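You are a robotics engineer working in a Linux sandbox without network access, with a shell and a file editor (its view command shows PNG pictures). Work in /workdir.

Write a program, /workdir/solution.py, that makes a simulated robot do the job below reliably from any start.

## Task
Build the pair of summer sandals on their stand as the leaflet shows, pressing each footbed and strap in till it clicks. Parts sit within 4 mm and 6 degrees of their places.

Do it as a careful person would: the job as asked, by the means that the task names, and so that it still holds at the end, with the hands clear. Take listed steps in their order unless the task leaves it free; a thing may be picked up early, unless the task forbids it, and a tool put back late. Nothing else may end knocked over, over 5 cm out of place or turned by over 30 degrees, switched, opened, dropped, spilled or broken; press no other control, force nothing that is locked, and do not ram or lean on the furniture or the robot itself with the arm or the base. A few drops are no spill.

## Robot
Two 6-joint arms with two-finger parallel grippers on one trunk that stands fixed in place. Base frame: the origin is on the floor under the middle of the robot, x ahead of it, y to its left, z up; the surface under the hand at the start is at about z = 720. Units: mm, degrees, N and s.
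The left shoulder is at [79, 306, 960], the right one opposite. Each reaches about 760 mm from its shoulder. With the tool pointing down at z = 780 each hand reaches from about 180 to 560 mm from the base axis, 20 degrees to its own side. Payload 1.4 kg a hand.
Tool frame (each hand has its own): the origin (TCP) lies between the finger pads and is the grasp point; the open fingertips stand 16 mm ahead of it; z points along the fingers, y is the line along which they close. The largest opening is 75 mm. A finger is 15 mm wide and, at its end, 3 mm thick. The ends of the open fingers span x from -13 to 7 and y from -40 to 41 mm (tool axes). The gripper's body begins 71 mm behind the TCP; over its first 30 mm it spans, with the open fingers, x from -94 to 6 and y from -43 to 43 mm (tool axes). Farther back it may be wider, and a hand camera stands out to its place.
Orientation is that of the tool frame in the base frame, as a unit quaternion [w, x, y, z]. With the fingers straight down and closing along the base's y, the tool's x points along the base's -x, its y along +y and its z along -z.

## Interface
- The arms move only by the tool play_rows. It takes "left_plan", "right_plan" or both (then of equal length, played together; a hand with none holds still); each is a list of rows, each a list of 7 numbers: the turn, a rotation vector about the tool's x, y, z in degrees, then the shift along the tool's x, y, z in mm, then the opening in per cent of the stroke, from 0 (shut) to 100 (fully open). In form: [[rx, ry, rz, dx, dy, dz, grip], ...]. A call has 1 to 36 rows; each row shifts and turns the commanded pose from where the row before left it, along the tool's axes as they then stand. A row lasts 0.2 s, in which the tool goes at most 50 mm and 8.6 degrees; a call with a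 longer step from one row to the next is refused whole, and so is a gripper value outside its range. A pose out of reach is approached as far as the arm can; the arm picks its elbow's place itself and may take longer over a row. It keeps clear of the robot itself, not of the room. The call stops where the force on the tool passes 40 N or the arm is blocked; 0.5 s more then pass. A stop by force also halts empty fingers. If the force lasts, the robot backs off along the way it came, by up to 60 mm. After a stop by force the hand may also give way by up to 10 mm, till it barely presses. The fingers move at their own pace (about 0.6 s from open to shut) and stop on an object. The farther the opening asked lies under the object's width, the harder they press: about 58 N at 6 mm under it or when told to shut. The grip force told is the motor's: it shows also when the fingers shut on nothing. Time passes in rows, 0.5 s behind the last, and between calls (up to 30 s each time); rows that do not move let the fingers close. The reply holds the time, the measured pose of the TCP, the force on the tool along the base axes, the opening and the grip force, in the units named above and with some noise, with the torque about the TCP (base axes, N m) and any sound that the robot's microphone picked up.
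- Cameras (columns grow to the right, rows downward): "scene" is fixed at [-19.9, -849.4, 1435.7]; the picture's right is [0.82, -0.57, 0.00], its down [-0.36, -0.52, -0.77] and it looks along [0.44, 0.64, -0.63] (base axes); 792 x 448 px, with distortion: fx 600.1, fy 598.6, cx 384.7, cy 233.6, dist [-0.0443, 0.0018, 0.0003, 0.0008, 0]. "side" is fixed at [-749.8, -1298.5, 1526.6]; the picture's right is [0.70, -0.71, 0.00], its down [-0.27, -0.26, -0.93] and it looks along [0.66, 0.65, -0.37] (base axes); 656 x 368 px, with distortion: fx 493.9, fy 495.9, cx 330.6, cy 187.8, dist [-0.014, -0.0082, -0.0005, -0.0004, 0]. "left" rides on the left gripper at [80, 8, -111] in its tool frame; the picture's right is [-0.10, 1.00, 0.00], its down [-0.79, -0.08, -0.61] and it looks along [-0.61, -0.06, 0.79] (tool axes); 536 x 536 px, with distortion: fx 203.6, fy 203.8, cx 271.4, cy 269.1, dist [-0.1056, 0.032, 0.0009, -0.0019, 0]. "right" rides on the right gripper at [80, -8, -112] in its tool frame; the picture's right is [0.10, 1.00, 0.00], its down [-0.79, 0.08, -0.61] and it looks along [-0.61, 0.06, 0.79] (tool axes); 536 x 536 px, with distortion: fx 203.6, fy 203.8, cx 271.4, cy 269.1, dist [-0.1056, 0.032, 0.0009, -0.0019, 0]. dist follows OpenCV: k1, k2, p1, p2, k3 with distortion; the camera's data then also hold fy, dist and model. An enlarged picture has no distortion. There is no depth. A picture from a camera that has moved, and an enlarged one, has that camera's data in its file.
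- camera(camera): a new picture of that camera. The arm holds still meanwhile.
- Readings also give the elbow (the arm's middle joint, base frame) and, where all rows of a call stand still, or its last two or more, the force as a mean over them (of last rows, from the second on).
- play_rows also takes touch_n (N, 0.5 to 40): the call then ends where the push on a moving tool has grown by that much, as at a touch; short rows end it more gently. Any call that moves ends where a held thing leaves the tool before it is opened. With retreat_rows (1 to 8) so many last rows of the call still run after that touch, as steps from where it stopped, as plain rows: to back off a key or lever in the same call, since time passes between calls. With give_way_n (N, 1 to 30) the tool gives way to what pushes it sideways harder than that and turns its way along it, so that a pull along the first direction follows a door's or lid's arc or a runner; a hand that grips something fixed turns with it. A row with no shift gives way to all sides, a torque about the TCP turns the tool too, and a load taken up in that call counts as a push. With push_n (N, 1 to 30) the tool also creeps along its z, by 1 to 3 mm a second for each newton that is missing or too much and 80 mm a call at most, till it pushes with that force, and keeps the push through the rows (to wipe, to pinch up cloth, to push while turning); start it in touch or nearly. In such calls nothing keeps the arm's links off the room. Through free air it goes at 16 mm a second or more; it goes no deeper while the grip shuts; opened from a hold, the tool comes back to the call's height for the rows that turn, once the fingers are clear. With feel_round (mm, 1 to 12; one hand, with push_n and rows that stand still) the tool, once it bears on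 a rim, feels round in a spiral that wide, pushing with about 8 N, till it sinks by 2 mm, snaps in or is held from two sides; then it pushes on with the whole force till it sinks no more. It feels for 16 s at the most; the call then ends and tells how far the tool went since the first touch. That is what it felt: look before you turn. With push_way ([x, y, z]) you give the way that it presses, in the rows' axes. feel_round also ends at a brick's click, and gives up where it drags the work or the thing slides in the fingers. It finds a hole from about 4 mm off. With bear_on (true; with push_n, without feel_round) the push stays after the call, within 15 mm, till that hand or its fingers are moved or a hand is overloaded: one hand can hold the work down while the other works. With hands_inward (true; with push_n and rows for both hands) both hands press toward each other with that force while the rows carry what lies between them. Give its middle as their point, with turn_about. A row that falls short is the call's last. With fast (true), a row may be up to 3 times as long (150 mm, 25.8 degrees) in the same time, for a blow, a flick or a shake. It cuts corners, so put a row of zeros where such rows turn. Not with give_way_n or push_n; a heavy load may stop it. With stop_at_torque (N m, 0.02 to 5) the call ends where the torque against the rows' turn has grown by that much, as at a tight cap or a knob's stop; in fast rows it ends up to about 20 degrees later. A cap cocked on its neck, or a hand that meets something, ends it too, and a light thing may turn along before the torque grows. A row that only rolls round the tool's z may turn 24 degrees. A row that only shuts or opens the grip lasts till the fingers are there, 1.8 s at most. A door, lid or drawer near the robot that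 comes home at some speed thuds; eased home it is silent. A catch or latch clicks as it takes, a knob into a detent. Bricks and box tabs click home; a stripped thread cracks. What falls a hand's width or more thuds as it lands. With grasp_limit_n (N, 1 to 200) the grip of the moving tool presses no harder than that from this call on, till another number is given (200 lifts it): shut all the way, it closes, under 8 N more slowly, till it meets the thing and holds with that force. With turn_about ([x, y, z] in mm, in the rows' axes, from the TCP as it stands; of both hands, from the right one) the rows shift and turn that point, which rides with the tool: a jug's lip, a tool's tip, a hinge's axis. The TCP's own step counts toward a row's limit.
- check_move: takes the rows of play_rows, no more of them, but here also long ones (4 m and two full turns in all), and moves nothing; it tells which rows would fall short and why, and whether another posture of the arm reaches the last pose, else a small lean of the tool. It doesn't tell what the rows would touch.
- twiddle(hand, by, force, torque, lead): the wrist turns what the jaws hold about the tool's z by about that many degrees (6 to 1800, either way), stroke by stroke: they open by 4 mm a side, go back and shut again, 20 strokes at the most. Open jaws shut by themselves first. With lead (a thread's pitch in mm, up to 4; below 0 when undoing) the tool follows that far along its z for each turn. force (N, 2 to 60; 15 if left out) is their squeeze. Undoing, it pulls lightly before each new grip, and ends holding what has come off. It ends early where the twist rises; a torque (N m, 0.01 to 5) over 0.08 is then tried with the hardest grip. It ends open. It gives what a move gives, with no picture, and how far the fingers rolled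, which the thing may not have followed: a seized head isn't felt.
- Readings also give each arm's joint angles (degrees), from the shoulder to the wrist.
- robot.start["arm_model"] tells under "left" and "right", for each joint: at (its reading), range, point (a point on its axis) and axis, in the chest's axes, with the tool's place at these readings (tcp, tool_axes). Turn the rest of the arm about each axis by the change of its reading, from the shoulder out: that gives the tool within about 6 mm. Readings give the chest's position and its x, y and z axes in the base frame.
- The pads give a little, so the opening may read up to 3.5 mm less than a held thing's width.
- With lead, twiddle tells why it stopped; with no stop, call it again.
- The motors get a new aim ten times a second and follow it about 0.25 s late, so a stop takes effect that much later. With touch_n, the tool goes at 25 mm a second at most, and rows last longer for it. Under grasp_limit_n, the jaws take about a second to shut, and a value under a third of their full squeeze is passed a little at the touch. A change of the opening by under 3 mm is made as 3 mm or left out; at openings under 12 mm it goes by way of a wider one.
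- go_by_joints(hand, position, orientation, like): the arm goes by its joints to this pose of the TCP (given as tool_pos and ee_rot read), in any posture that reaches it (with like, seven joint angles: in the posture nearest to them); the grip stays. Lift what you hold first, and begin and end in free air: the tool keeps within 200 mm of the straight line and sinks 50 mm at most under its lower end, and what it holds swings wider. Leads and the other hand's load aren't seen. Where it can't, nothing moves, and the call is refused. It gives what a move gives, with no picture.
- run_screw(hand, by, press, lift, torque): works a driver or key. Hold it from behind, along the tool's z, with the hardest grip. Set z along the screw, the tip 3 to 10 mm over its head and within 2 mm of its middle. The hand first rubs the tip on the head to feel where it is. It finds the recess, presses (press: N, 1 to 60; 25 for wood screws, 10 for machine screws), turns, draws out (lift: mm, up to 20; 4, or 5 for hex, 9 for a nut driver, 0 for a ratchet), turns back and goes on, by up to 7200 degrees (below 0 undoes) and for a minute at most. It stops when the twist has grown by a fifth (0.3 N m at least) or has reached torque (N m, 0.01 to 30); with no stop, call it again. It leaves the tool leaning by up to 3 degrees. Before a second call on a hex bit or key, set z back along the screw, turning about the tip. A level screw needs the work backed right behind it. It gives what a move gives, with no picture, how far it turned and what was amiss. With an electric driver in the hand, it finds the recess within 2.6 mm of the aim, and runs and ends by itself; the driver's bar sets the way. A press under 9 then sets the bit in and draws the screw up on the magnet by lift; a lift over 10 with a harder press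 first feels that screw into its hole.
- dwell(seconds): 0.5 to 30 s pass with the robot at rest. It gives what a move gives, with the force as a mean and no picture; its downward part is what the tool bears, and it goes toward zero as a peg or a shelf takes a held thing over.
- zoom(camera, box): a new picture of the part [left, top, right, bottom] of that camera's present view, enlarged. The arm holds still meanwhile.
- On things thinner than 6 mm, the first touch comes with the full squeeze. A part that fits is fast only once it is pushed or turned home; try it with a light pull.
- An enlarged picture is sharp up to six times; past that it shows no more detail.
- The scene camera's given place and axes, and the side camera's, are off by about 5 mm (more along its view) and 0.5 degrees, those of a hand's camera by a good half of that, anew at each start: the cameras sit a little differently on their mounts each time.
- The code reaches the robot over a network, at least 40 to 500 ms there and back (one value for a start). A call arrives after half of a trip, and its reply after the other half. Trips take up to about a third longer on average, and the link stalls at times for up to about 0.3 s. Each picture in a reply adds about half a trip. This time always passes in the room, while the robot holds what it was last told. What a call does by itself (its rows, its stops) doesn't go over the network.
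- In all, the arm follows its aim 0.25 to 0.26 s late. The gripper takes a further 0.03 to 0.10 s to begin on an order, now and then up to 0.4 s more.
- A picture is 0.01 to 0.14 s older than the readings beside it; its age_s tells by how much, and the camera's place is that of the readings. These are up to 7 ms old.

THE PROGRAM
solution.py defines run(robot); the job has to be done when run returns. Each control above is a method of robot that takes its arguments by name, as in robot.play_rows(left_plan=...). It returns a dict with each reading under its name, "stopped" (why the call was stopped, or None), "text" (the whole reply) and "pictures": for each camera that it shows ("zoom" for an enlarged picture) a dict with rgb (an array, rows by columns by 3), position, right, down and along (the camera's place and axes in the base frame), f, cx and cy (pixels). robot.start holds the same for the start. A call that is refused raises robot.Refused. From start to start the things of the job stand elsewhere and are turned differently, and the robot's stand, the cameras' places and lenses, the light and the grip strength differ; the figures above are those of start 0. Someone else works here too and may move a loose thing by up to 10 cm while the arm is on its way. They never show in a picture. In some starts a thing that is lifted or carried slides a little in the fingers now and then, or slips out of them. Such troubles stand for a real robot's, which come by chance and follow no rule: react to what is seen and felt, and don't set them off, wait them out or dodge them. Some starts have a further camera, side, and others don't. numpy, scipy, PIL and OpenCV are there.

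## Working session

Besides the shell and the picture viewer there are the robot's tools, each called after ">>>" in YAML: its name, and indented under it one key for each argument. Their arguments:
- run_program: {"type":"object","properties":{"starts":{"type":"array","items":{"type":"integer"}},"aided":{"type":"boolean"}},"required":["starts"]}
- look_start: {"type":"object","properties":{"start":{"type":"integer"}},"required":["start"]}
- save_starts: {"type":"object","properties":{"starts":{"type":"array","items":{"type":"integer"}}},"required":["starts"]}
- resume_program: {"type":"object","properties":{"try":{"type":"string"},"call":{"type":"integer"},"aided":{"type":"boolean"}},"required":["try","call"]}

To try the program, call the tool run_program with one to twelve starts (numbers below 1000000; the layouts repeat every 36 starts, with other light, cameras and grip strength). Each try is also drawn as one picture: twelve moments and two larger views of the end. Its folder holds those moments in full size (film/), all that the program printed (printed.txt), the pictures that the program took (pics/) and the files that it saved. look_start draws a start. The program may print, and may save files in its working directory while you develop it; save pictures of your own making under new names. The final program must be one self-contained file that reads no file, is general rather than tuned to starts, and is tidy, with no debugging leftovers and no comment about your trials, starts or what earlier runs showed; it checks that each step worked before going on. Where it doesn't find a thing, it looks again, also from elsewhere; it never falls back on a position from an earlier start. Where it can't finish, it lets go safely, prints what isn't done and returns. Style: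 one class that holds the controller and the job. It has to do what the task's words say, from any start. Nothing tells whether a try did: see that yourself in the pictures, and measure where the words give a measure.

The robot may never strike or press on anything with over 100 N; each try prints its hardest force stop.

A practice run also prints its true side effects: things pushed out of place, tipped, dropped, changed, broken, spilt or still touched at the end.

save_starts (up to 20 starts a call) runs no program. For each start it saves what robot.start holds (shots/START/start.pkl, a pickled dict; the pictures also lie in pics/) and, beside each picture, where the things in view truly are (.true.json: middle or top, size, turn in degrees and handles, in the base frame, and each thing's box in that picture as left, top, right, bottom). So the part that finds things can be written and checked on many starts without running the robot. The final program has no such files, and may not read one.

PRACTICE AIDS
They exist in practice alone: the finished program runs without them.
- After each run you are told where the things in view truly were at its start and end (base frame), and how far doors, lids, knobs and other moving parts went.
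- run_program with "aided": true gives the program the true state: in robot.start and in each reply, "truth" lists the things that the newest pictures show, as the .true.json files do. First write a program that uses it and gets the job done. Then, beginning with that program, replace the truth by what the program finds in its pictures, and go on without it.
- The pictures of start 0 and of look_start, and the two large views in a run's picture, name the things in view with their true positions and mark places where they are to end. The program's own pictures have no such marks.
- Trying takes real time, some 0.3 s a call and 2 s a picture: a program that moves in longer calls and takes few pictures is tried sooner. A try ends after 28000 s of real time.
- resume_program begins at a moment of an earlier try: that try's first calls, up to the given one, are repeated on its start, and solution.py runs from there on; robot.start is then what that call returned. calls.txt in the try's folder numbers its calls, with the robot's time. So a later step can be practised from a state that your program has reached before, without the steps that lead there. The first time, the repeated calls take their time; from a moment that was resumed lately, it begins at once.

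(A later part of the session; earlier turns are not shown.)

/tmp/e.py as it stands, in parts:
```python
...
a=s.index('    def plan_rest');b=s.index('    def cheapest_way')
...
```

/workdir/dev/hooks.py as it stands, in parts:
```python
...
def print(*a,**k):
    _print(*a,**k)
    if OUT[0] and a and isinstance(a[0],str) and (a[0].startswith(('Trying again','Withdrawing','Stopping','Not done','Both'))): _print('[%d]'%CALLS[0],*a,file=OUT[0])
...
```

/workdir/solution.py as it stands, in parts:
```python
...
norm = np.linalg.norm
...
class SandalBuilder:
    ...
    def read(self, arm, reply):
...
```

>>> run_program:
  starts: [975535,881873,276606,211303,414608,391931,369015,274092,411329,269370]

```text
start 975535: the program ran to its end; ended at 1537 s after 810 calls; force stops 0; side effects: none; picture: runs/043_start975535/film.png
truly, at the start (base frame, mm): sandal stand middle [504.0, 2.0, 740.0], turned -91.0 degrees; left cork platform middle [540.0, 211.0, 741.0], turned -91.0 degrees; right cork platform middle [529.0, -209.0, 741.0], turned -91.0 degrees; left footbed middle [526.0, -336.0, 735.0], turned -91.0 degrees; red toe strap middle [563.0, -481.0, 735.0], turned 101.0 degrees; white middle strap middle [374.0, 387.0, 763.0], turned -91.0 degrees; blue instep strap middle [358.0, -249.0, 773.0], turned -91.0 degrees; right footbed middle [543.0, 338.0, 735.0], turned -91.0 degrees; red toe strap middle [555.0, 419.0, 755.0], turned -1.0 degrees; white middle strap middle [449.0, -474.0, 735.0], turned 134.0 degrees; blue instep strap middle [371.0, 260.0, 773.0], turned -91.0 degrees; floral shorts middle [459.0, 569.0, 754.0], its own corners (two of the hem, then the upper outer ends) [[449.0, 523.0, 721.0], [578.0, 532.0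, 721.0], [578.0, 636.0, 725.0], [429.0, 662.0, 722.0]], the middle of its top edge [535.0, 589.0, 721.0], 18% lying open
truly, at the end (base frame, mm): sandal stand middle [504.0, 2.0, 740.0], turned -91.0 degrees; left cork platform middle [505.0, 63.0, 755.0], turned -92.0 degrees; right cork platform middle [502.0, -61.0, 755.0], turned -92.0 degrees; left footbed middle [505.0, 63.0, 769.0], turned -92.0 degrees; red toe strap middle [583.0, -60.0, 775.0], turned 87.0 degrees; white middle strap middle [544.0, 64.0, 783.0], turned 88.0 degrees; blue instep strap middle [495.0, -66.0, 793.0], turned -93.0 degrees; right footbed middle [502.0, -60.0, 769.0], turned -92.0 degrees; red toe strap middle [585.0, 56.0, 775.0], turned -92.0 degrees; white middle strap middle [541.0, -64.0, 783.0], turned 88.0 degrees; blue instep strap middle [498.0, 69.0, 793.0], turned -92.0 degrees; floral shorts middle [459.0, 569.0, 754.0], its own corners (two of the hem, then the upper outer ends) [[449.0, 523.0, 721.0], [578.0, 532.0, 721.0], [578.0, 636.0, 725.0], [429.0, 662.0, 722.0]], the middle of its top edge [535.0, 589.0, 721.0], 18% lying open
Both sandals are built.

start 881873: the program ran to its end; ended at 1624 s after 802 calls; force stops 0; side effects: none; picture: runs/043_start881873/film.png
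truly, at the start (base frame, mm): sandal stand middle [387.0, -98.0, 740.0], turned -91.0 degrees; left cork platform middle [419.0, 112.0, 741.0], turned -91.0 degrees; right cork platform middle [414.0, -309.0, 741.0], turned -91.0 degrees; left footbed middle [413.0, -435.0, 735.0], turned -91.0 degrees; red toe strap middle [281.0, -571.0, 730.0], turned -166.0 degrees; white middle strap middle [251.0, 286.0, 763.0], turned -91.0 degrees; blue instep strap middle [244.0, -351.0, 773.0], turned -91.0 degrees; right footbed middle [488.0, 233.0, 735.0], turned 87.0 degrees; red toe strap middle [431.0, 319.0, 755.0], turned -1.0 degrees; white middle strap middle [432.0, -534.0, 741.0], turned -20.0 degrees; blue instep strap middle [250.0, 159.0, 773.0], turned -91.0 degrees; floral shorts middle [309.0, 469.0, 754.0], its own corners (two of the hem, then the upper outer ends) [[299.0, 423.0, 721.0], [428.0, 432.0, 721.0], [428.0, 536.0, 725.0], [279.0, 562.0, 722.0]], the middle of its top edge [385.0, 489.0, 721.0], 18% lying open; teal felt board middle [382.0, -98.0, 728.0], turned -91.0 degrees; leaflet middle [665.0, -100.0, 853.0], turned -90.0 degrees
truly, at the end (base frame, mm): sandal stand middle [387.0, -98.0, 740.0], turned -91.0 degrees; left cork platform middle [388.0, -35.0, 755.0], turned -91.0 degrees; right cork platform middle [387.0, -160.0, 755.0], turned -90.0 degrees; left footbed middle [388.0, -35.0, 769.0], turned -91.0 degrees; red toe strap middle [468.0, -39.0, 775.0], turned 90.0 degrees; white middle strap middle [425.0, -162.0, 783.0], turned -90.0 degrees; blue instep strap middle [379.0, -165.0, 793.0], turned 90.0 degrees; right footbed middle [387.0, -159.0, 769.0], turned -90.0 degrees; red toe strap middle [468.0, -156.0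, 775.0], turned -90.0 degrees; white middle strap middle [426.0, -33.0, 783.0], turned 90.0 degrees; blue instep strap middle [380.0, -29.0, 793.0], turned -90.0 degrees; floral shorts middle [309.0, 469.0, 754.0], its own corners (two of the hem, then the upper outer ends) [[299.0, 423.0, 721.0], [428.0, 432.0, 721.0], [428.0, 536.0, 725.0], [279.0, 562.0, 722.0]], the middle of its top edge [385.0, 489.0, 721.0], 18% lying open
Trying again: a pose is out of the right arm's reach
Both sandals are built.

start 276606: the program ran to its end; ended at 1347 s after 881 calls; force stops 0; side effects: none; picture: runs/043_start276606/film.png
truly, at the start (base frame, mm): sandal stand middle [401.0, -2.0, 740.0], turned -89.0 degrees; left cork platform middle [427.0, 209.0, 741.0], turned -89.0 degrees; right cork platform middle [435.0, -212.0, 741.0], turned -89.0 degrees; left footbed middle [437.0, -339.0, 735.0], turned -89.0 degrees; red toe strap middle [460.0, -468.0, 735.0], turned 101.0 degrees; white middle strap middle [269.0, 393.0, 739.0], turned 6.0 degrees; blue instep strap middle [265.0, -260.0, 773.0], turned -89.0 degrees; right footbed middle [461.0, 336.0, 735.0], turned -91.0 degrees; red toe strap middle [433.0, 417.0, 755.0], turned 1.0 degrees; white middle strap middle [267.0, -483.0, 730.0], turned 174.0 degrees; blue instep strap middle [256.0, 250.0, 773.0], turned -89.0 degrees; teal felt board middle [396.0, -2.0, 728.0], turned -89.0 degrees; leaflet middle [707.0, 40.0, 853.0], turned -92.0 degrees
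truly, at the end (base frame, mm): sandal stand middle [401.0, -2.0, 740.0], turned -89.0 degrees; left cork platform middle [400.0, 60.0, 755.0], turned -89.0 degrees; right cork platform middle [403.0, -64.0, 755.0], turned -89.0 degrees; left footbed middle [400.0, 60.0, 769.0], turned -89.0 degrees; red toe strap middle [483.0, -58.0, 775.0], turned 91.0 degrees; white middle strap middle [441.0, -65.0, 783.0], turned 92.0 degrees; blue instep strap middle [395.0, -70.0, 793.0], turned -88.0 degrees; right footbed middle [403.0, -64.0, 769.0], turned -88.0 degrees; red toe strap middle [481.0, 58.0, 775.0], turned -88.0 degrees; white middle strap middle [439.0, 63.0, 783.0], turned 91.0 degrees; blue instep strap middle [392.0, 65.0, 793.0], turned -88.0 degrees; floral shorts middle [359.0, 569.0, 754.0], its own corners (two of the hem, then the upper outer ends) [[349.0, 523.0, 721.0], [478.0, 532.0, 721.0], [478.0, 636.0, 725.0], [329.0, 662.0, 722.0]], the middle of its top edge [435.0, 589.0, 721.0], 18% lying open
Trying again: the left footbed doesn't go in
Trying again: the white strap can't be put down as it is held
Both sandals are built.

start 211303: the program ran to its end; ended at 1415 s after 836 calls; force stops 0; side effects: none; picture: runs/043_start211303/film.png
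truly, at the start (base frame, mm): sandal stand middle [397.0, -68.0, 740.0], turned -89.0 degrees; left cork platform middle [425.0, 143.0, 741.0], turned -89.0 degrees; right cork platform middle [429.0, -278.0, 741.0], turned -89.0 degrees; left footbed middle [431.0, -404.0, 735.0], turned -89.0 degrees; red toe strap middle [465.0, -547.0, 730.0], turned -151.0 degrees; white middle strap middle [307.0, 346.0, 739.0], turned 32.0 degrees; blue instep strap middle [260.0, -324.0, 773.0], turned -89.0 degrees; right footbed middle [424.0, 269.0, 735.0], turned -89.0 degrees; red toe strap middle [433.0, 351.0, 755.0], turned 1.0 degrees; white middle strap middle [347.0, -536.0, 733.0], turned 13.0 degrees; blue instep strap middle [255.0, 186.0, 773.0], turned -89.0 degrees; floral shorts middle [359.0, 519.0, 754.0], its own corners (two of the hem, then the upper outer ends) [[349.0, 473.0, 721.0], [478.0, 482.0, 721.0], [477.0, 586.0, 725.0], [329.0, 612.0, 722.0]], the middle of its top edge [435.0, 539.0, 721.0], 18% lying open; teal felt board middle [392.0, -68.0, 728.0], turned -89.0 degrees
truly, at the end (base frame, mm): sandal stand middle [397.0, -68.0, 740.0], turned -89.0 degrees; left cork platform middle [396.0, -7.0, 755.0], turned -90.0 degrees; right cork platform middle [399.0, -131.0, 755.0], turned -89.0 degrees; left footbed middle [396.0, -7.0, 769.0], turned -90.0 degrees; red toe strap middle [479.0, -125.0, 775.0], turned -89.0 degrees; white middle strap middle [437.0, -132.0, 783.0], turned 91.0 degrees; blue instep strap middle [391.0, -136.0, 793.0], turned 91.0 degrees; right footbed middle [399.0, -130.0, 769.0], turned -89.0 degrees; red toe strap middle [477.0, -10.0, 775.0], turned -90.0 degrees; white middle strap middle [435.0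, -5.0, 783.0], turned 90.0 degrees; blue instep strap middle [389.0, -1.0, 793.0], turned -89.0 degrees; floral shorts middle [359.0, 519.0, 754.0], its own corners (two of the hem, then the upper outer ends) [[349.0, 473.0, 721.0], [478.0, 482.0, 721.0], [477.0, 586.0, 725.0], [329.0, 612.0, 722.0]], the middle of its top edge [435.0, 539.0, 721.0], 18% lying open
Trying again: the red strap slipped out of the fingers
Trying again: the white strap can't be put down as it is held
Both sandals are built.

start 414608: the program ran to its end; ended at 1402 s after 871 calls; force stops 0; side effects: none; picture: runs/043_start414608/film.png
truly, at the start (base frame, mm): sandal stand middle [461.0, -111.0, 740.0], turned -90.0 degrees; left cork platform middle [492.0, 99.0, 741.0], turned -90.0 degrees; right cork platform middle [490.0, -322.0, 741.0], turned -90.0 degrees; left footbed middle [490.0, -448.0, 735.0], turned -90.0 degrees; red toe strap middle [543.0, -536.0, 739.0], turned -170.0 degrees; white middle strap middle [306.0, 270.0, 737.0], turned 174.0 degrees; blue instep strap middle [320.0, -366.0, 773.0], turned -90.0 degrees; right footbed middle [493.0, 226.0, 735.0], turned -90.0 degrees; red toe strap middle [588.0, 334.0, 736.0], turned 93.0 degrees; white middle strap middle [318.0, -478.0, 739.0], turned 83.0 degrees; blue instep strap middle [322.0, 144.0, 773.0], turned -90.0 degrees; teal felt board middle [456.0, -111.0, 728.0], turned -90.0 degrees; leaflet middle [753.0, -171.0, 853.0], turned -92.0 degrees
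truly, at the end (base frame, mm): sandal stand middle [461.0, -111.0, 740.0], turned -90.0 degrees; left cork platform middle [460.0, -50.0, 755.0], turned -90.0 degrees; right cork platform middle [461.0, -175.0, 755.0], turned -90.0 degrees; left footbed middle [460.0, -50.0, 769.0], turned -90.0 degrees; red toe strap middle [541.0, -55.0, 775.0], turned 90.0 degrees; white middle strap middle [499.0, -176.0, 783.0], turned 90.0 degrees; blue instep strap middle [453.0, -180.0, 793.0], turned 91.0 degrees; right footbed middle [461.0, -174.0, 769.0], turned -89.0 degrees; red toe strap middle [541.0, -171.0, 775.0], turned 90.0 degrees; white middle strap middle [499.0, -48.0, 783.0], turned 89.0 degrees; blue instep strap middle [453.0, -44.0, 793.0], turned -91.0 degrees; floral shorts middle [409.0, 469.0, 754.0], its own corners (two of the hem, then the upper outer ends) [[399.0, 423.0, 721.0], [528.0, 432.0, 721.0], [528.0, 536.0, 725.0], [379.0, 562.0, 722.0]], the middle of its top edge [485.0, 489.0, 721.0], 18% lying open
Both sandals are built.

start 391931: the program ran to its end; ended at 1527 s after 820 calls; force stops 0; side effects: none; picture: runs/043_start391931/film.png
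truly, at the start (base frame, mm): sandal stand middle [500.0, -47.0, 740.0], turned -89.0 degrees; left cork platform middle [527.0, 164.0, 741.0], turned -89.0 degrees; right cork platform middle [533.0, -257.0, 741.0], turned -89.0 degrees; left footbed middle [534.0, -383.0, 735.0], turned -89.0 degrees; red toe strap middle [570.0, -558.0, 730.0], turned 109.0 degrees; white middle strap middle [391.0, 386.0, 740.0], turned 151.0 degrees; blue instep strap middle [363.0, -304.0, 773.0], turned -89.0 degrees; right footbed middle [525.0, 291.0, 735.0], turned -89.0 degrees; red toe strap middle [550.0, 366.0, 739.0], turned -14.0 degrees; white middle strap middle [466.0, -512.0, 736.0], turned 103.0 degrees; blue instep strap middle [356.0, 206.0, 773.0], turned -89.0 degrees; floral shorts middle [459.0, 519.0, 753.0], its own corners (two of the hem, then the upper outer ends) [[449.0, 473.0, 721.0], [578.0, 482.0, 721.0], [578.0, 586.0, 725.0], [429.0, 612.0, 722.0]], the middle of its top edge [535.0, 539.0, 721.0], 18% lying open; teal felt board middle [495.0, -47.0, 728.0], turned -89.0 degrees
truly, at the end (base frame, mm): sandal stand middle [500.0, -47.0, 740.0], turned -89.0 degrees; left cork platform middle [498.0, 16.0, 755.0], turned -88.0 degrees; right cork platform middle [501.0, -109.0, 755.0], turned -89.0 degrees; left footbed middle [498.0, 16.0, 769.0], turned -89.0 degrees; red toe strap middle [582.0, -103.0, 775.0], turned 91.0 degrees; white middle strap middle [540.0, -110.0, 783.0], turned 91.0 degrees; blue instep strap middle [494.0, -114.0, 793.0], turned 91.0 degrees; right footbed middle [501.0, -108.0, 769.0], turned -89.0 degrees; red toe strap middle [578.0, 15.0, 775.0], turned 91.0 degrees; white middle strap middle [536.0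, 19.0, 783.0], turned 91.0 degrees; blue instep strap middle [490.0, 22.0, 793.0], turned -88.0 degrees; floral shorts middle [459.0, 518.0, 752.0], its own corners (two of the hem, then the upper outer ends) [[449.0, 473.0, 721.0], [579.0, 482.0, 721.0], [577.0, 587.0, 726.0], [429.0, 612.0, 722.0]], the middle of its top edge [535.0, 539.0, 721.0], 18% lying open
Both sandals are built.

start 369015: the program ran to its end; ended at 1298 s after 730 calls; force stops 0; side effects: none; picture: runs/043_start369015/film.png
truly, at the start (base frame, mm): sandal stand middle [466.0, -53.0, 740.0], turned -92.0 degrees; left cork platform middle [504.0, 156.0, 741.0], turned -92.0 degrees; right cork platform middle [487.0, -265.0, 741.0], turned -92.0 degrees; left footbed middle [482.0, -391.0, 735.0], turned -92.0 degrees; red toe strap middle [437.0, -508.0, 736.0], turned -64.0 degrees; white middle strap middle [342.0, 334.0, 763.0], turned -92.0 degrees; blue instep strap middle [315.0, -302.0, 773.0], turned -92.0 degrees; right footbed middle [510.0, 282.0, 735.0], turned -92.0 degrees; red toe strap middle [523.0, 363.0, 755.0], turned -2.0 degrees; white middle strap middle [314.0, -481.0, 735.0], turned -15.0 degrees; blue instep strap middle [336.0, 207.0, 773.0], turned -92.0 degrees; floral shorts middle [409.0, 519.0, 754.0], its own corners (two of the hem, then the upper outer ends) [[399.0, 473.0, 721.0], [528.0, 482.0, 721.0], [528.0, 586.0, 725.0], [379.0, 612.0, 722.0]], the middle of its top edge [485.0, 539.0, 721.0], 18% lying open
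truly, at the end (base frame, mm): sandal stand middle [466.0, -53.0, 740.0], turned -92.0 degrees; left cork platform middle [469.0, 8.0, 755.0], turned -92.0 degrees; right cork platform middle [464.0, -115.0, 755.0], turned -92.0 degrees; left footbed middle [469.0, 8.0, 769.0], turned -92.0 degrees; red toe strap middle [545.0, -114.0, 775.0], turned 89.0 degrees; white middle strap middle [508.0, 8.0, 783.0], turned 87.0 degrees; blue instep strap middle [456.0, -121.0, 793.0], turned -93.0 degrees; right footbed middle [464.0, -115.0, 769.0], turned -92.0 degrees; red toe strap middle [549.0, 1.0, 775.0], turned -92.0 degrees; white middle strap middle [502.0, -118.0, 783.0], turned 89.0 degrees; blue instep strap middle [462.0, 14.0, 793.0], turned -93.0 degrees; floral shorts middle [409.0, 519.0, 754.0], its own corners (two of the hem, then the upper outer ends) [[399.0, 473.0, 721.0], [528.0, 482.0, 721.0], [528.0, 586.0, 725.0], [379.0, 612.0, 722.0]], the middle of its top edge [485.0, 539.0, 721.0], 18% lying open
Both sandals are built.

start 274092: the program ran to its end; ended at 1284 s after 775 calls; force stops 1, the hardest at 40 N; side effects: none; picture: runs/043_start274092/film.png
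truly, at the start (base frame, mm): sandal stand middle [427.0, -25.0, 740.0], turned -88.0 degrees; left cork platform middle [451.0, 186.0, 741.0], turned -88.0 degrees; right cork platform middle [463.0, -235.0, 741.0], turned -88.0 degrees; left footbed middle [466.0, -362.0, 735.0], turned -88.0 degrees; red toe strap middle [290.0, -505.0, 736.0], turned -57.0 degrees; white middle strap middle [340.0, 410.0, 739.0], turned 11.0 degrees; blue instep strap middle [294.0, -284.0, 773.0], turned -88.0 degrees; right footbed middle [448.0, 312.0, 735.0], turned -88.0 degrees; red toe strap middle [456.0, 393.0, 755.0], turned 2.0 degrees; white middle strap middle [395.0, -486.0, 736.0], turned 100.0 degrees; blue instep strap middle [280.0, 226.0, 773.0], turned -88.0 degrees; floral shorts middle [359.0, 569.0, 754.0], its own corners (two of the hem, then the upper outer ends) [[349.0, 523.0, 721.0], [478.0, 532.0, 721.0], [478.0, 636.0, 725.0], [329.0, 662.0, 722.0]], the middle of its top edge [435.0, 589.0, 721.0], 18% lying open; teal felt board middle [422.0, -26.0, 728.0], turned -88.0 degrees; leaflet middle [715.0, -67.0, 853.0], turned -91.0 degrees
truly, at the end (base frame, mm): sandal stand middle [427.0, -25.0, 740.0], turned -88.0 degrees; left cork platform middle [425.0, 36.0, 755.0], turned -89.0 degrees; right cork platform middle [428.0, -86.0, 755.0], turned -88.0 degrees; left footbed middle [425.0, 36.0, 769.0], turned -90.0 degrees; red toe strap middle [509.0, -80.0, 775.0], turned 91.0 degrees; white middle strap middle [467.0, -87.0, 783.0], turned 92.0 degrees; blue instep strap middle [421.0, -92.0, 793.0], turned -88.0 degrees; right footbed middle [428.0, -86.0, 769.0], turned -89.0 degrees; red toe strap middle [505.0, 33.0, 775.0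], turned -89.0 degrees; white middle strap middle [463.0, 38.0, 783.0], turned 92.0 degrees; blue instep strap middle [417.0, 41.0, 793.0], turned -89.0 degrees; floral shorts middle [359.0, 569.0, 754.0], its own corners (two of the hem, then the upper outer ends) [[349.0, 523.0, 721.0], [478.0, 532.0, 721.0], [478.0, 636.0, 725.0], [329.0, 662.0, 722.0]], the middle of its top edge [435.0, 589.0, 721.0], 18% lying open
Trying again: the white strap can't be put down as it is held
Both sandals are built.

start 411329: the program ran to its end; ended at 1376 s after 891 calls; force stops 0; side effects: none; picture: runs/043_start411329/film.png
truly, at the start (base frame, mm): sandal stand middle [472.0, -96.0, 740.0], turned -88.0 degrees; left cork platform middle [494.0, 115.0, 741.0], turned -88.0 degrees; right cork platform middle [509.0, -306.0, 741.0], turned -88.0 degrees; left footbed middle [513.0, -432.0, 735.0], turned -88.0 degrees; red toe strap middle [506.0, -607.0, 730.0], turned -177.0 degrees; white middle strap middle [318.0, 281.0, 763.0], turned -88.0 degrees; blue instep strap middle [341.0, -356.0, 773.0], turned -88.0 degrees; right footbed middle [490.0, 242.0, 735.0], turned -88.0 degrees; red toe strap middle [594.0, 368.0, 735.0], turned 108.0 degrees; white middle strap middle [318.0, -551.0, 735.0], turned -132.0 degrees; blue instep strap middle [323.0, 154.0, 773.0], turned -88.0 degrees; floral shorts middle [409.0, 469.0, 754.0], its own corners (two of the hem, then the upper outer ends) [[399.0, 423.0, 721.0], [528.0, 432.0, 721.0], [528.0, 536.0, 725.0], [379.0, 562.0, 722.0]], the middle of its top edge [485.0, 489.0, 721.0], 18% lying open; teal felt board middle [467.0, -96.0, 728.0], turned -88.0 degrees
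truly, at the end (base frame, mm): sandal stand middle [472.0, -96.0, 740.0], turned -88.0 degrees; left cork platform middle [468.0, -34.0, 755.0], turned -88.0 degrees; right cork platform middle [474.0, -157.0, 755.0], turned -88.0 degrees; left footbed middle [468.0, -34.0, 769.0], turned -88.0 degrees; red toe strap middle [554.0, -150.0, 775.0], turned 92.0 degrees; white middle strap middle [507.0, -30.0, 783.0], turned -89.0 degrees; blue instep strap middle [467.0, -163.0, 793.0], turned 92.0 degrees; right footbed middle [474.0, -157.0, 769.0], turned -87.0 degrees; red toe strap middle [549.0, -34.0, 775.0], turned -88.0 degrees; white middle strap middle [512.0, -158.0, 783.0], turned 91.0 degrees; blue instep strap middle [461.0, -28.0, 793.0], turned -89.0 degrees; floral shorts middle [409.0, 469.0, 754.0], its own corners (two of the hem, then the upper outer ends) [[399.0, 423.0, 721.0], [528.0, 432.0, 721.0], [528.0, 536.0, 725.0], [379.0, 562.0, 722.0]], the middle of its top edge [485.0, 489.0, 721.0], 18% lying open
Trying again: the red strap slipped out of the fingers
Both sandals are built.

start 269370: the program ran to its end; ended at 1503 s after 878 calls; force stops 0; side effects: none; picture: runs/043_start269370/film.png
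truly, at the start (base frame, mm): sandal stand middle [401.0, -2.0, 740.0], turned -89.0 degrees; left cork platform middle [427.0, 209.0, 741.0], turned -89.0 degrees; right cork platform middle [435.0, -212.0, 741.0], turned -89.0 degrees; left footbed middle [437.0, -339.0, 735.0], turned -89.0 degrees; red toe strap middle [460.0, -468.0, 735.0], turned 101.0 degrees; white middle strap middle [269.0, 393.0, 739.0], turned 6.0 degrees; blue instep strap middle [265.0, -260.0, 773.0], turned -89.0 degrees; right footbed middle [461.0, 336.0, 735.0], turned -91.0 degrees; red toe strap middle [433.0, 417.0, 755.0], turned 1.0 degrees; white middle strap middle [267.0, -483.0, 730.0], turned 174.0 degrees; blue instep strap middle [256.0, 250.0, 773.0], turned -89.0 degrees; floral shorts middle [359.0, 569.0, 754.0], its own corners (two of the hem, then the upper outer ends) [[349.0, 523.0, 721.0], [478.0, 532.0, 721.0], [478.0, 636.0, 725.0], [329.0, 662.0, 722.0]], the middle of its top edge [435.0, 589.0, 721.0], 18% lying open; teal felt board middle [396.0, -2.0, 728.0], turned -89.0 degrees
truly, at the end (base frame, mm): sandal stand middle [401.0, -2.0, 740.0], turned -89.0 degrees; left cork platform middle [398.0, 59.0, 755.0], turned -90.0 degrees; right cork platform middle [402.0, -64.0, 755.0], turned -89.0 degrees; left footbed middle [398.0, 59.0, 769.0], turned -89.0 degrees; red toe strap middle [482.0, -59.0, 775.0], turned 90.0 degrees; white middle strap middle [440.0, -65.0, 783.0], turned 91.0 degrees; blue instep strap middle [395.0, -69.0, 793.0], turned -89.0 degrees; right footbed middle [402.0, -63.0, 769.0], turned -89.0 degrees; red toe strap middle [479.0, 56.0, 775.0], turned -90.0 degrees; white middle strap middle [437.0, 61.0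, 783.0], turned 89.0 degrees; blue instep strap middle [391.0, 65.0, 793.0], turned -89.0 degrees; floral shorts middle [359.0, 569.0, 754.0], its own corners (two of the hem, then the upper outer ends) [[349.0, 523.0, 721.0], [478.0, 532.0, 721.0], [478.0, 636.0, 725.0], [329.0, 662.0, 722.0]], the middle of its top edge [435.0, 589.0, 721.0], 18% lying open
Trying again: a pose is out of the right arm's reach
Both sandals are built.
```

```bash
cd /workdir; cat > /tmp/chk.py <<'EOF'
import numpy as np
# stand; platforms L R; footbeds L R; red x2; white x2; blue x2  (x y z turn)
D={975535:"504 2 740 -91;505 63 755 -92;502 -61 755 -92;505 63 769 -92;502 -60 769 -92;583 -60 775 87;585 56 775 -92;544 64 783 88;541 -64 783 88;495 -66 793 -93;498 69 793 -92",
881873:"387 -98 740 -91;388 -35 755 -91;387 -160 755 -90;388 -35 769 -91;387 -159 769 -90;468 -39 775 90;468 -156 775 -90;425 -162 783 -90;426 -33 783 90;379 -165 793 90;380 -29 793 -90",
276606:"401 -2 740 -89;400 60 755 -89;403 -64 755 -89;400 60 769 -89;403 -64 769 -88;483 -58 775 91;481 58 775 -88;441 -65 783 92;439 63 783 91;395 -70 793 -88;392 65 793 -88",
211303:"397 -68 740 -89;396 -7 755 -90;399 -131 755 -89;396 -7 769 -90;399 -130 769 -89;479 -125 775 -89;477 -10 775 -90;437 -132 783 91;435 -5 783 90;391 -136 793 91;389 -1 793 -89",
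414608:"461 -111 740 -90;460 -50 755 -90;461 -175 755 -90;460 -50 769 -90;461 -174 769 -89;541 -55 775 90;541 -171 775 90;499 -176 783 90;499 -48 783 89;453 -180 793 91;453 -44 793 -91",
391931:"500 -47 740 -89;498 16 755 -88;501 -109 755 -89;498 16 769 -89;501 -108 769 -89;582 -103 775 91;578 15 775 91;540 -110 783 91;536 19 783 91;494 -114 793 91;490 22 793 -88",
369015:"466 -53 740 -92;469 8 755 -92;464 -115 755 -92;469 8 769 -92;464 -115 769 -92;545 -114 775 89;549 1 775 -92;508 8 783 87;502 -118 783 89;456 -121 793 -93;462 14 793 -93",
274092:"427 -25 740 -88;425 36 755 -89;428 -86 755 -88;425 36 769 -90;428 -86 769 -89;509 -80 775 91;505 33 775 -89;467 -87 783 92;463 38 783 92;421 -92 793 -88;417 41 793 -89",
411329:"472 -96 740 -88;468 -34 755 -88;474 -157 755 -88;468 -34 769 -88;474 -157 769 -87;554 -150 775 92;549 -34 775 -88;507 -30 783 -89;512 -158 783 91;467 -163 793 92;461 -28 793 -89",
269370:"401 -2 740 -89;398 59 755 -90;402 -64 755 -89;398 59 769 -89;402 -63 769 -89;482 -59 775 90;479 56 775 -90;440 -65 783 91;437 61 783 89;395 -69 793 -89;391 65 793 -89"}
N=np.repeat([(62.35,0,755),(61.65,0,769),(58.45,81.15,775),(64.25,38.95,783),(67.9,-7.3,793)],2,0)
for k,v in D.items():
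    A=np.array([r.split() for r in v.split(';')],float);S,P=A[0],A[1:];a=np.radians(S[3])
    L=(P[:,:2]-S[:2])@np.array([[np.cos(a),-np.sin(a)],[np.sin(a),np.cos(a)]])
    assert L[0,0]<0<L[1,0] and L[2,0]<0<L[3,0] and (L[::2,0]*L[1::2,0]<0).all()
    d=np.linalg.norm(np.c_[np.abs(L[:,0]),L[:,1],P[:,2]]-N,axis=1);t=np.abs((P[:,3]-S[3]+90)%180-90)
    print(k,'worst %.1f mm, %.0f deg'%(d.max(),t.max()))
EOF
python3 /tmp/chk.py; python3 - <<'EOF'
import cv2,glob,numpy as np
ims=[]
for n in [975535,881873,276606,211303,414608,391931,369015,274092,411329,269370]:
    im=cv2.imread(sorted(glob.glob(f'/workdir/runs/043_start{n}/film/*.png'))[-1]);im=cv2.resize(im,(480,272),interpolation=cv2.INTER_AREA)
    cv2.putText(im,str(n),(5,18),0,.6,(0,255,255),2);ims.append(im)
ims+=[0*ims[0]]*2
cv2.imwrite('/tmp/a.png',np.vstack([np.hstack(ims[i:i+3]) for i in range(0,12,3)]))
EOF
md5sum solution.py dev/pure_043.py runs/043_start975535/solution.py; grep -n "print(\|^import\|^from\|^class" solution.py
```

```text
975535 worst 3.2 mm, 2 deg
881873 worst 2.3 mm, 1 deg
276606 worst 1.0 mm, 1 deg
211303 worst 1.9 mm, 1 deg
414608 worst 2.7 mm, 1 deg
391931 worst 3.0 mm, 1 deg
369015 worst 2.0 mm, 1 deg
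274092 worst 3.4 mm, 2 deg
411329 worst 2.2 mm, 1 deg
269370 worst 2.8 mm, 2 deg
eaf02786bdf117422f296c7549d0c2ce  solution.py
eaf02786bdf117422f296c7549d0c2ce  dev/pure_043.py
eaf02786bdf117422f296c7549d0c2ce  runs/043_start975535/solution.py
2:from contextlib import suppress
3:from functools import lru_cache
4:from itertools import chain, islice, permutations, product, tee
5:from types import SimpleNamespace as Record
7:import cv2
8:import numpy as np
9:from scipy.spatial.transform import Rotation
743:class SandalBuilder:
1845:                print(f"Trying again: {trouble}")
1868:                print(f"Withdrawing: {trouble}")
1885:            print(f"Stopping: {trouble}")
1888:        print("Both sandals are built." if checked else "Not done: " + ", ".join(missing + ["the last check"]))
```

View /tmp/a.png

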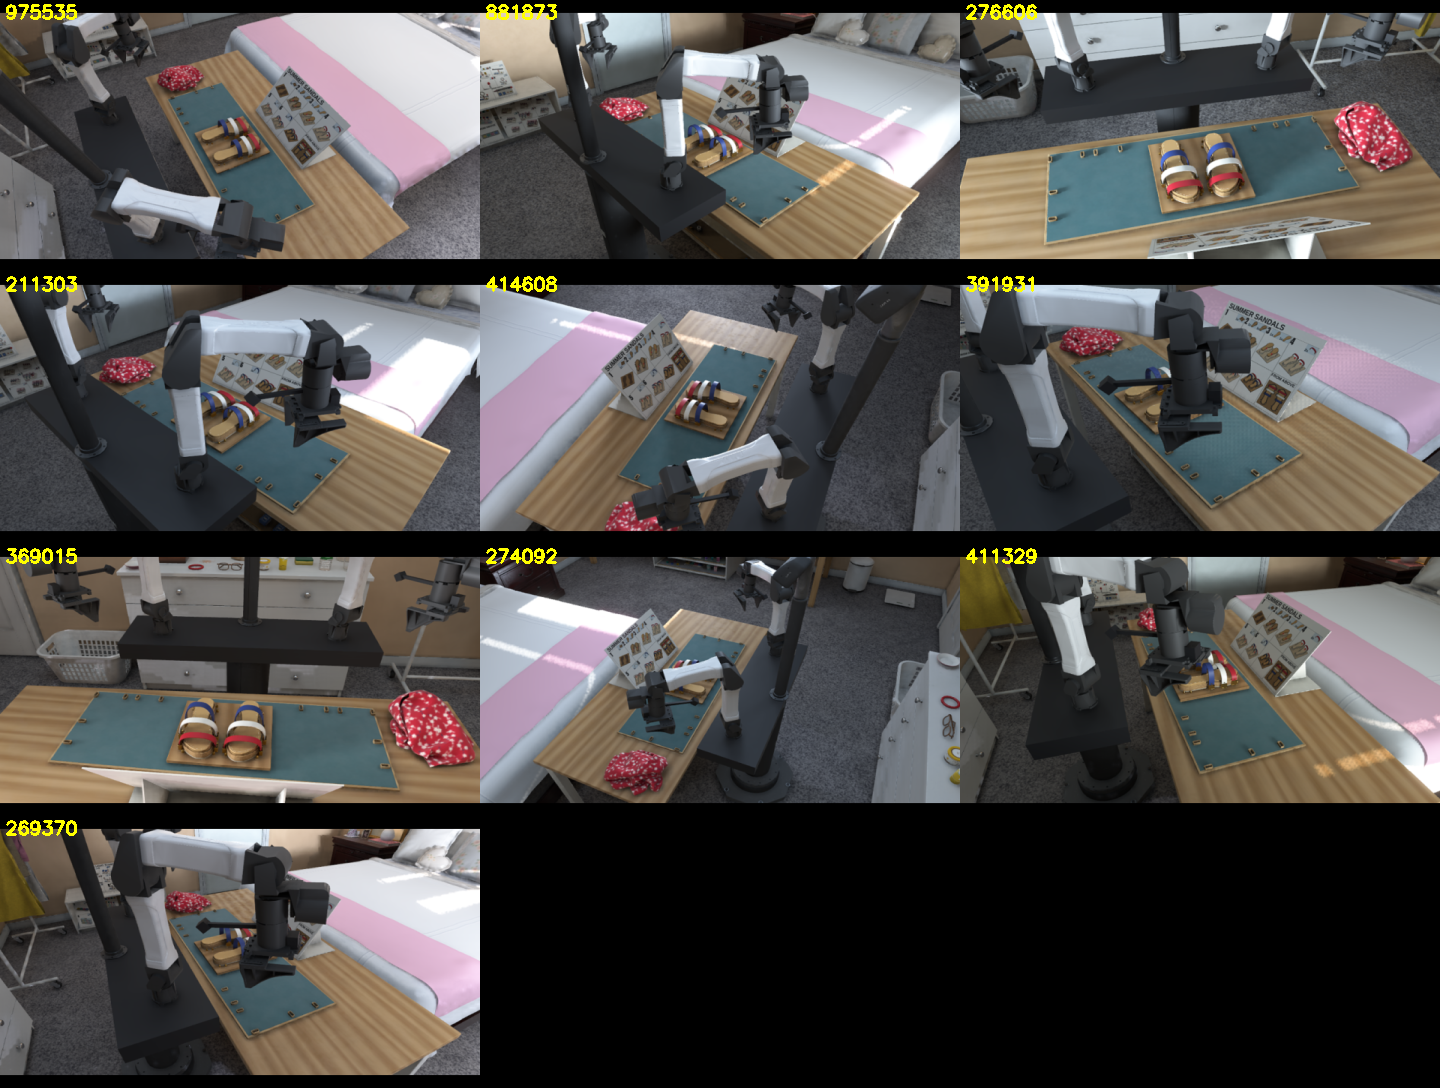

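```bash
cd /workdir && md5sum solution.py dev/pure_043.py && python3 -c "import ast;t=ast.parse(open('solution.py').read());print([ (type(n).__name__, n.name) for n in t.body if isinstance(n,(ast.ClassDef,ast.FunctionDef))])" && grep -nE "open\(|truth|pickle|imwrite|\.save\(" solution.py; wc -l solution.py
```

```text
eaf02786bdf117422f296c7549d0c2ce  solution.py
eaf02786bdf117422f296c7549d0c2ce  dev/pure_043.py
[('FunctionDef', 'pose'), ('FunctionDef', 'at'), ('FunctionDef', 'turned'), ('FunctionDef', 'step'), ('FunctionDef', 'numbers'), ('FunctionDef', 'apply'), ('FunctionDef', 'unit'), ('FunctionDef', 'between'), ('FunctionDef', 'apart'), ('FunctionDef', 'links'), ('FunctionDef', 'joints'), ('FunctionDef', 'along_edges'), ('FunctionDef', 'loft'), ('FunctionDef', 'join'), ('FunctionDef', 'placed'), ('FunctionDef', 'block'), ('FunctionDef', 'resting'), ('FunctionDef', 'cast'), ('FunctionDef', 'clearance'), ('FunctionDef', 'sole_ring'), ('FunctionDef', 'sole_slab'), ('FunctionDef', 'top_edges'), ('FunctionDef', 'stand_shape'), ('FunctionDef', 'socket_shape'), ('FunctionDef', 'platform_shape'), ('FunctionDef', 'footbed_shape'), ('FunctionDef', 'arch'), ('FunctionDef', 'strap_shape'), ('FunctionDef', 'gripper_shape'), ('FunctionDef', 'board_shape'), ('FunctionDef', 'heap_shape'), ('FunctionDef', 'limb_balls'), ('FunctionDef', 'gripper_balls'), ('FunctionDef', 'hold'), ('FunctionDef', 'way_out'), ('FunctionDef', 'tip_at'), ('FunctionDef', 'sole_holds'), ('FunctionDef', 'pinch'), ('FunctionDef', 'strap_holds'), ('FunctionDef', 'askew_pinches'), ('FunctionDef', 'tones'), ('FunctionDef', 'picture'), ('FunctionDef', 'lens_matrix'), ('FunctionDef', 'pixels'), ('FunctionDef', 'lookup'), ('FunctionDef', 'crossways'), ('FunctionDef', 'visible_edges'), ('FunctionDef', 'edge_scores'),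 ('FunctionDef', 'find_edges'), ('FunctionDef', 'search'), ('FunctionDef', 'fit'), ('FunctionDef', 'fit_once'), ('FunctionDef', 'bump'), ('FunctionDef', 'disc'), ('FunctionDef', 'covered'), ('FunctionDef', 'likeness'), ('FunctionDef', 'patches'), ('FunctionDef', 'felt_pose'), ('FunctionDef', 'edge_field'), ('FunctionDef', 'distinct'), ('FunctionDef', 'proposals'), ('FunctionDef', 'body_room'), ('FunctionDef', 'weight_torques'), ('ClassDef', 'SandalBuilder'), ('FunctionDef', 'run')]
1441:    def can_open(self, arm, tool):
1555:        self.travel(arm, tool(HOVER), STROKE if self.can_open(arm, tool(HOVER)) else held.opening)
1688:        if self.can_open(arm, self.tool(arm)):
1725:        self.travel(arm, above, STROKE if self.can_open(arm, above) else 0)
1742:        if self.can_open(arm, self.tool(arm)):
1892 solution.py
```

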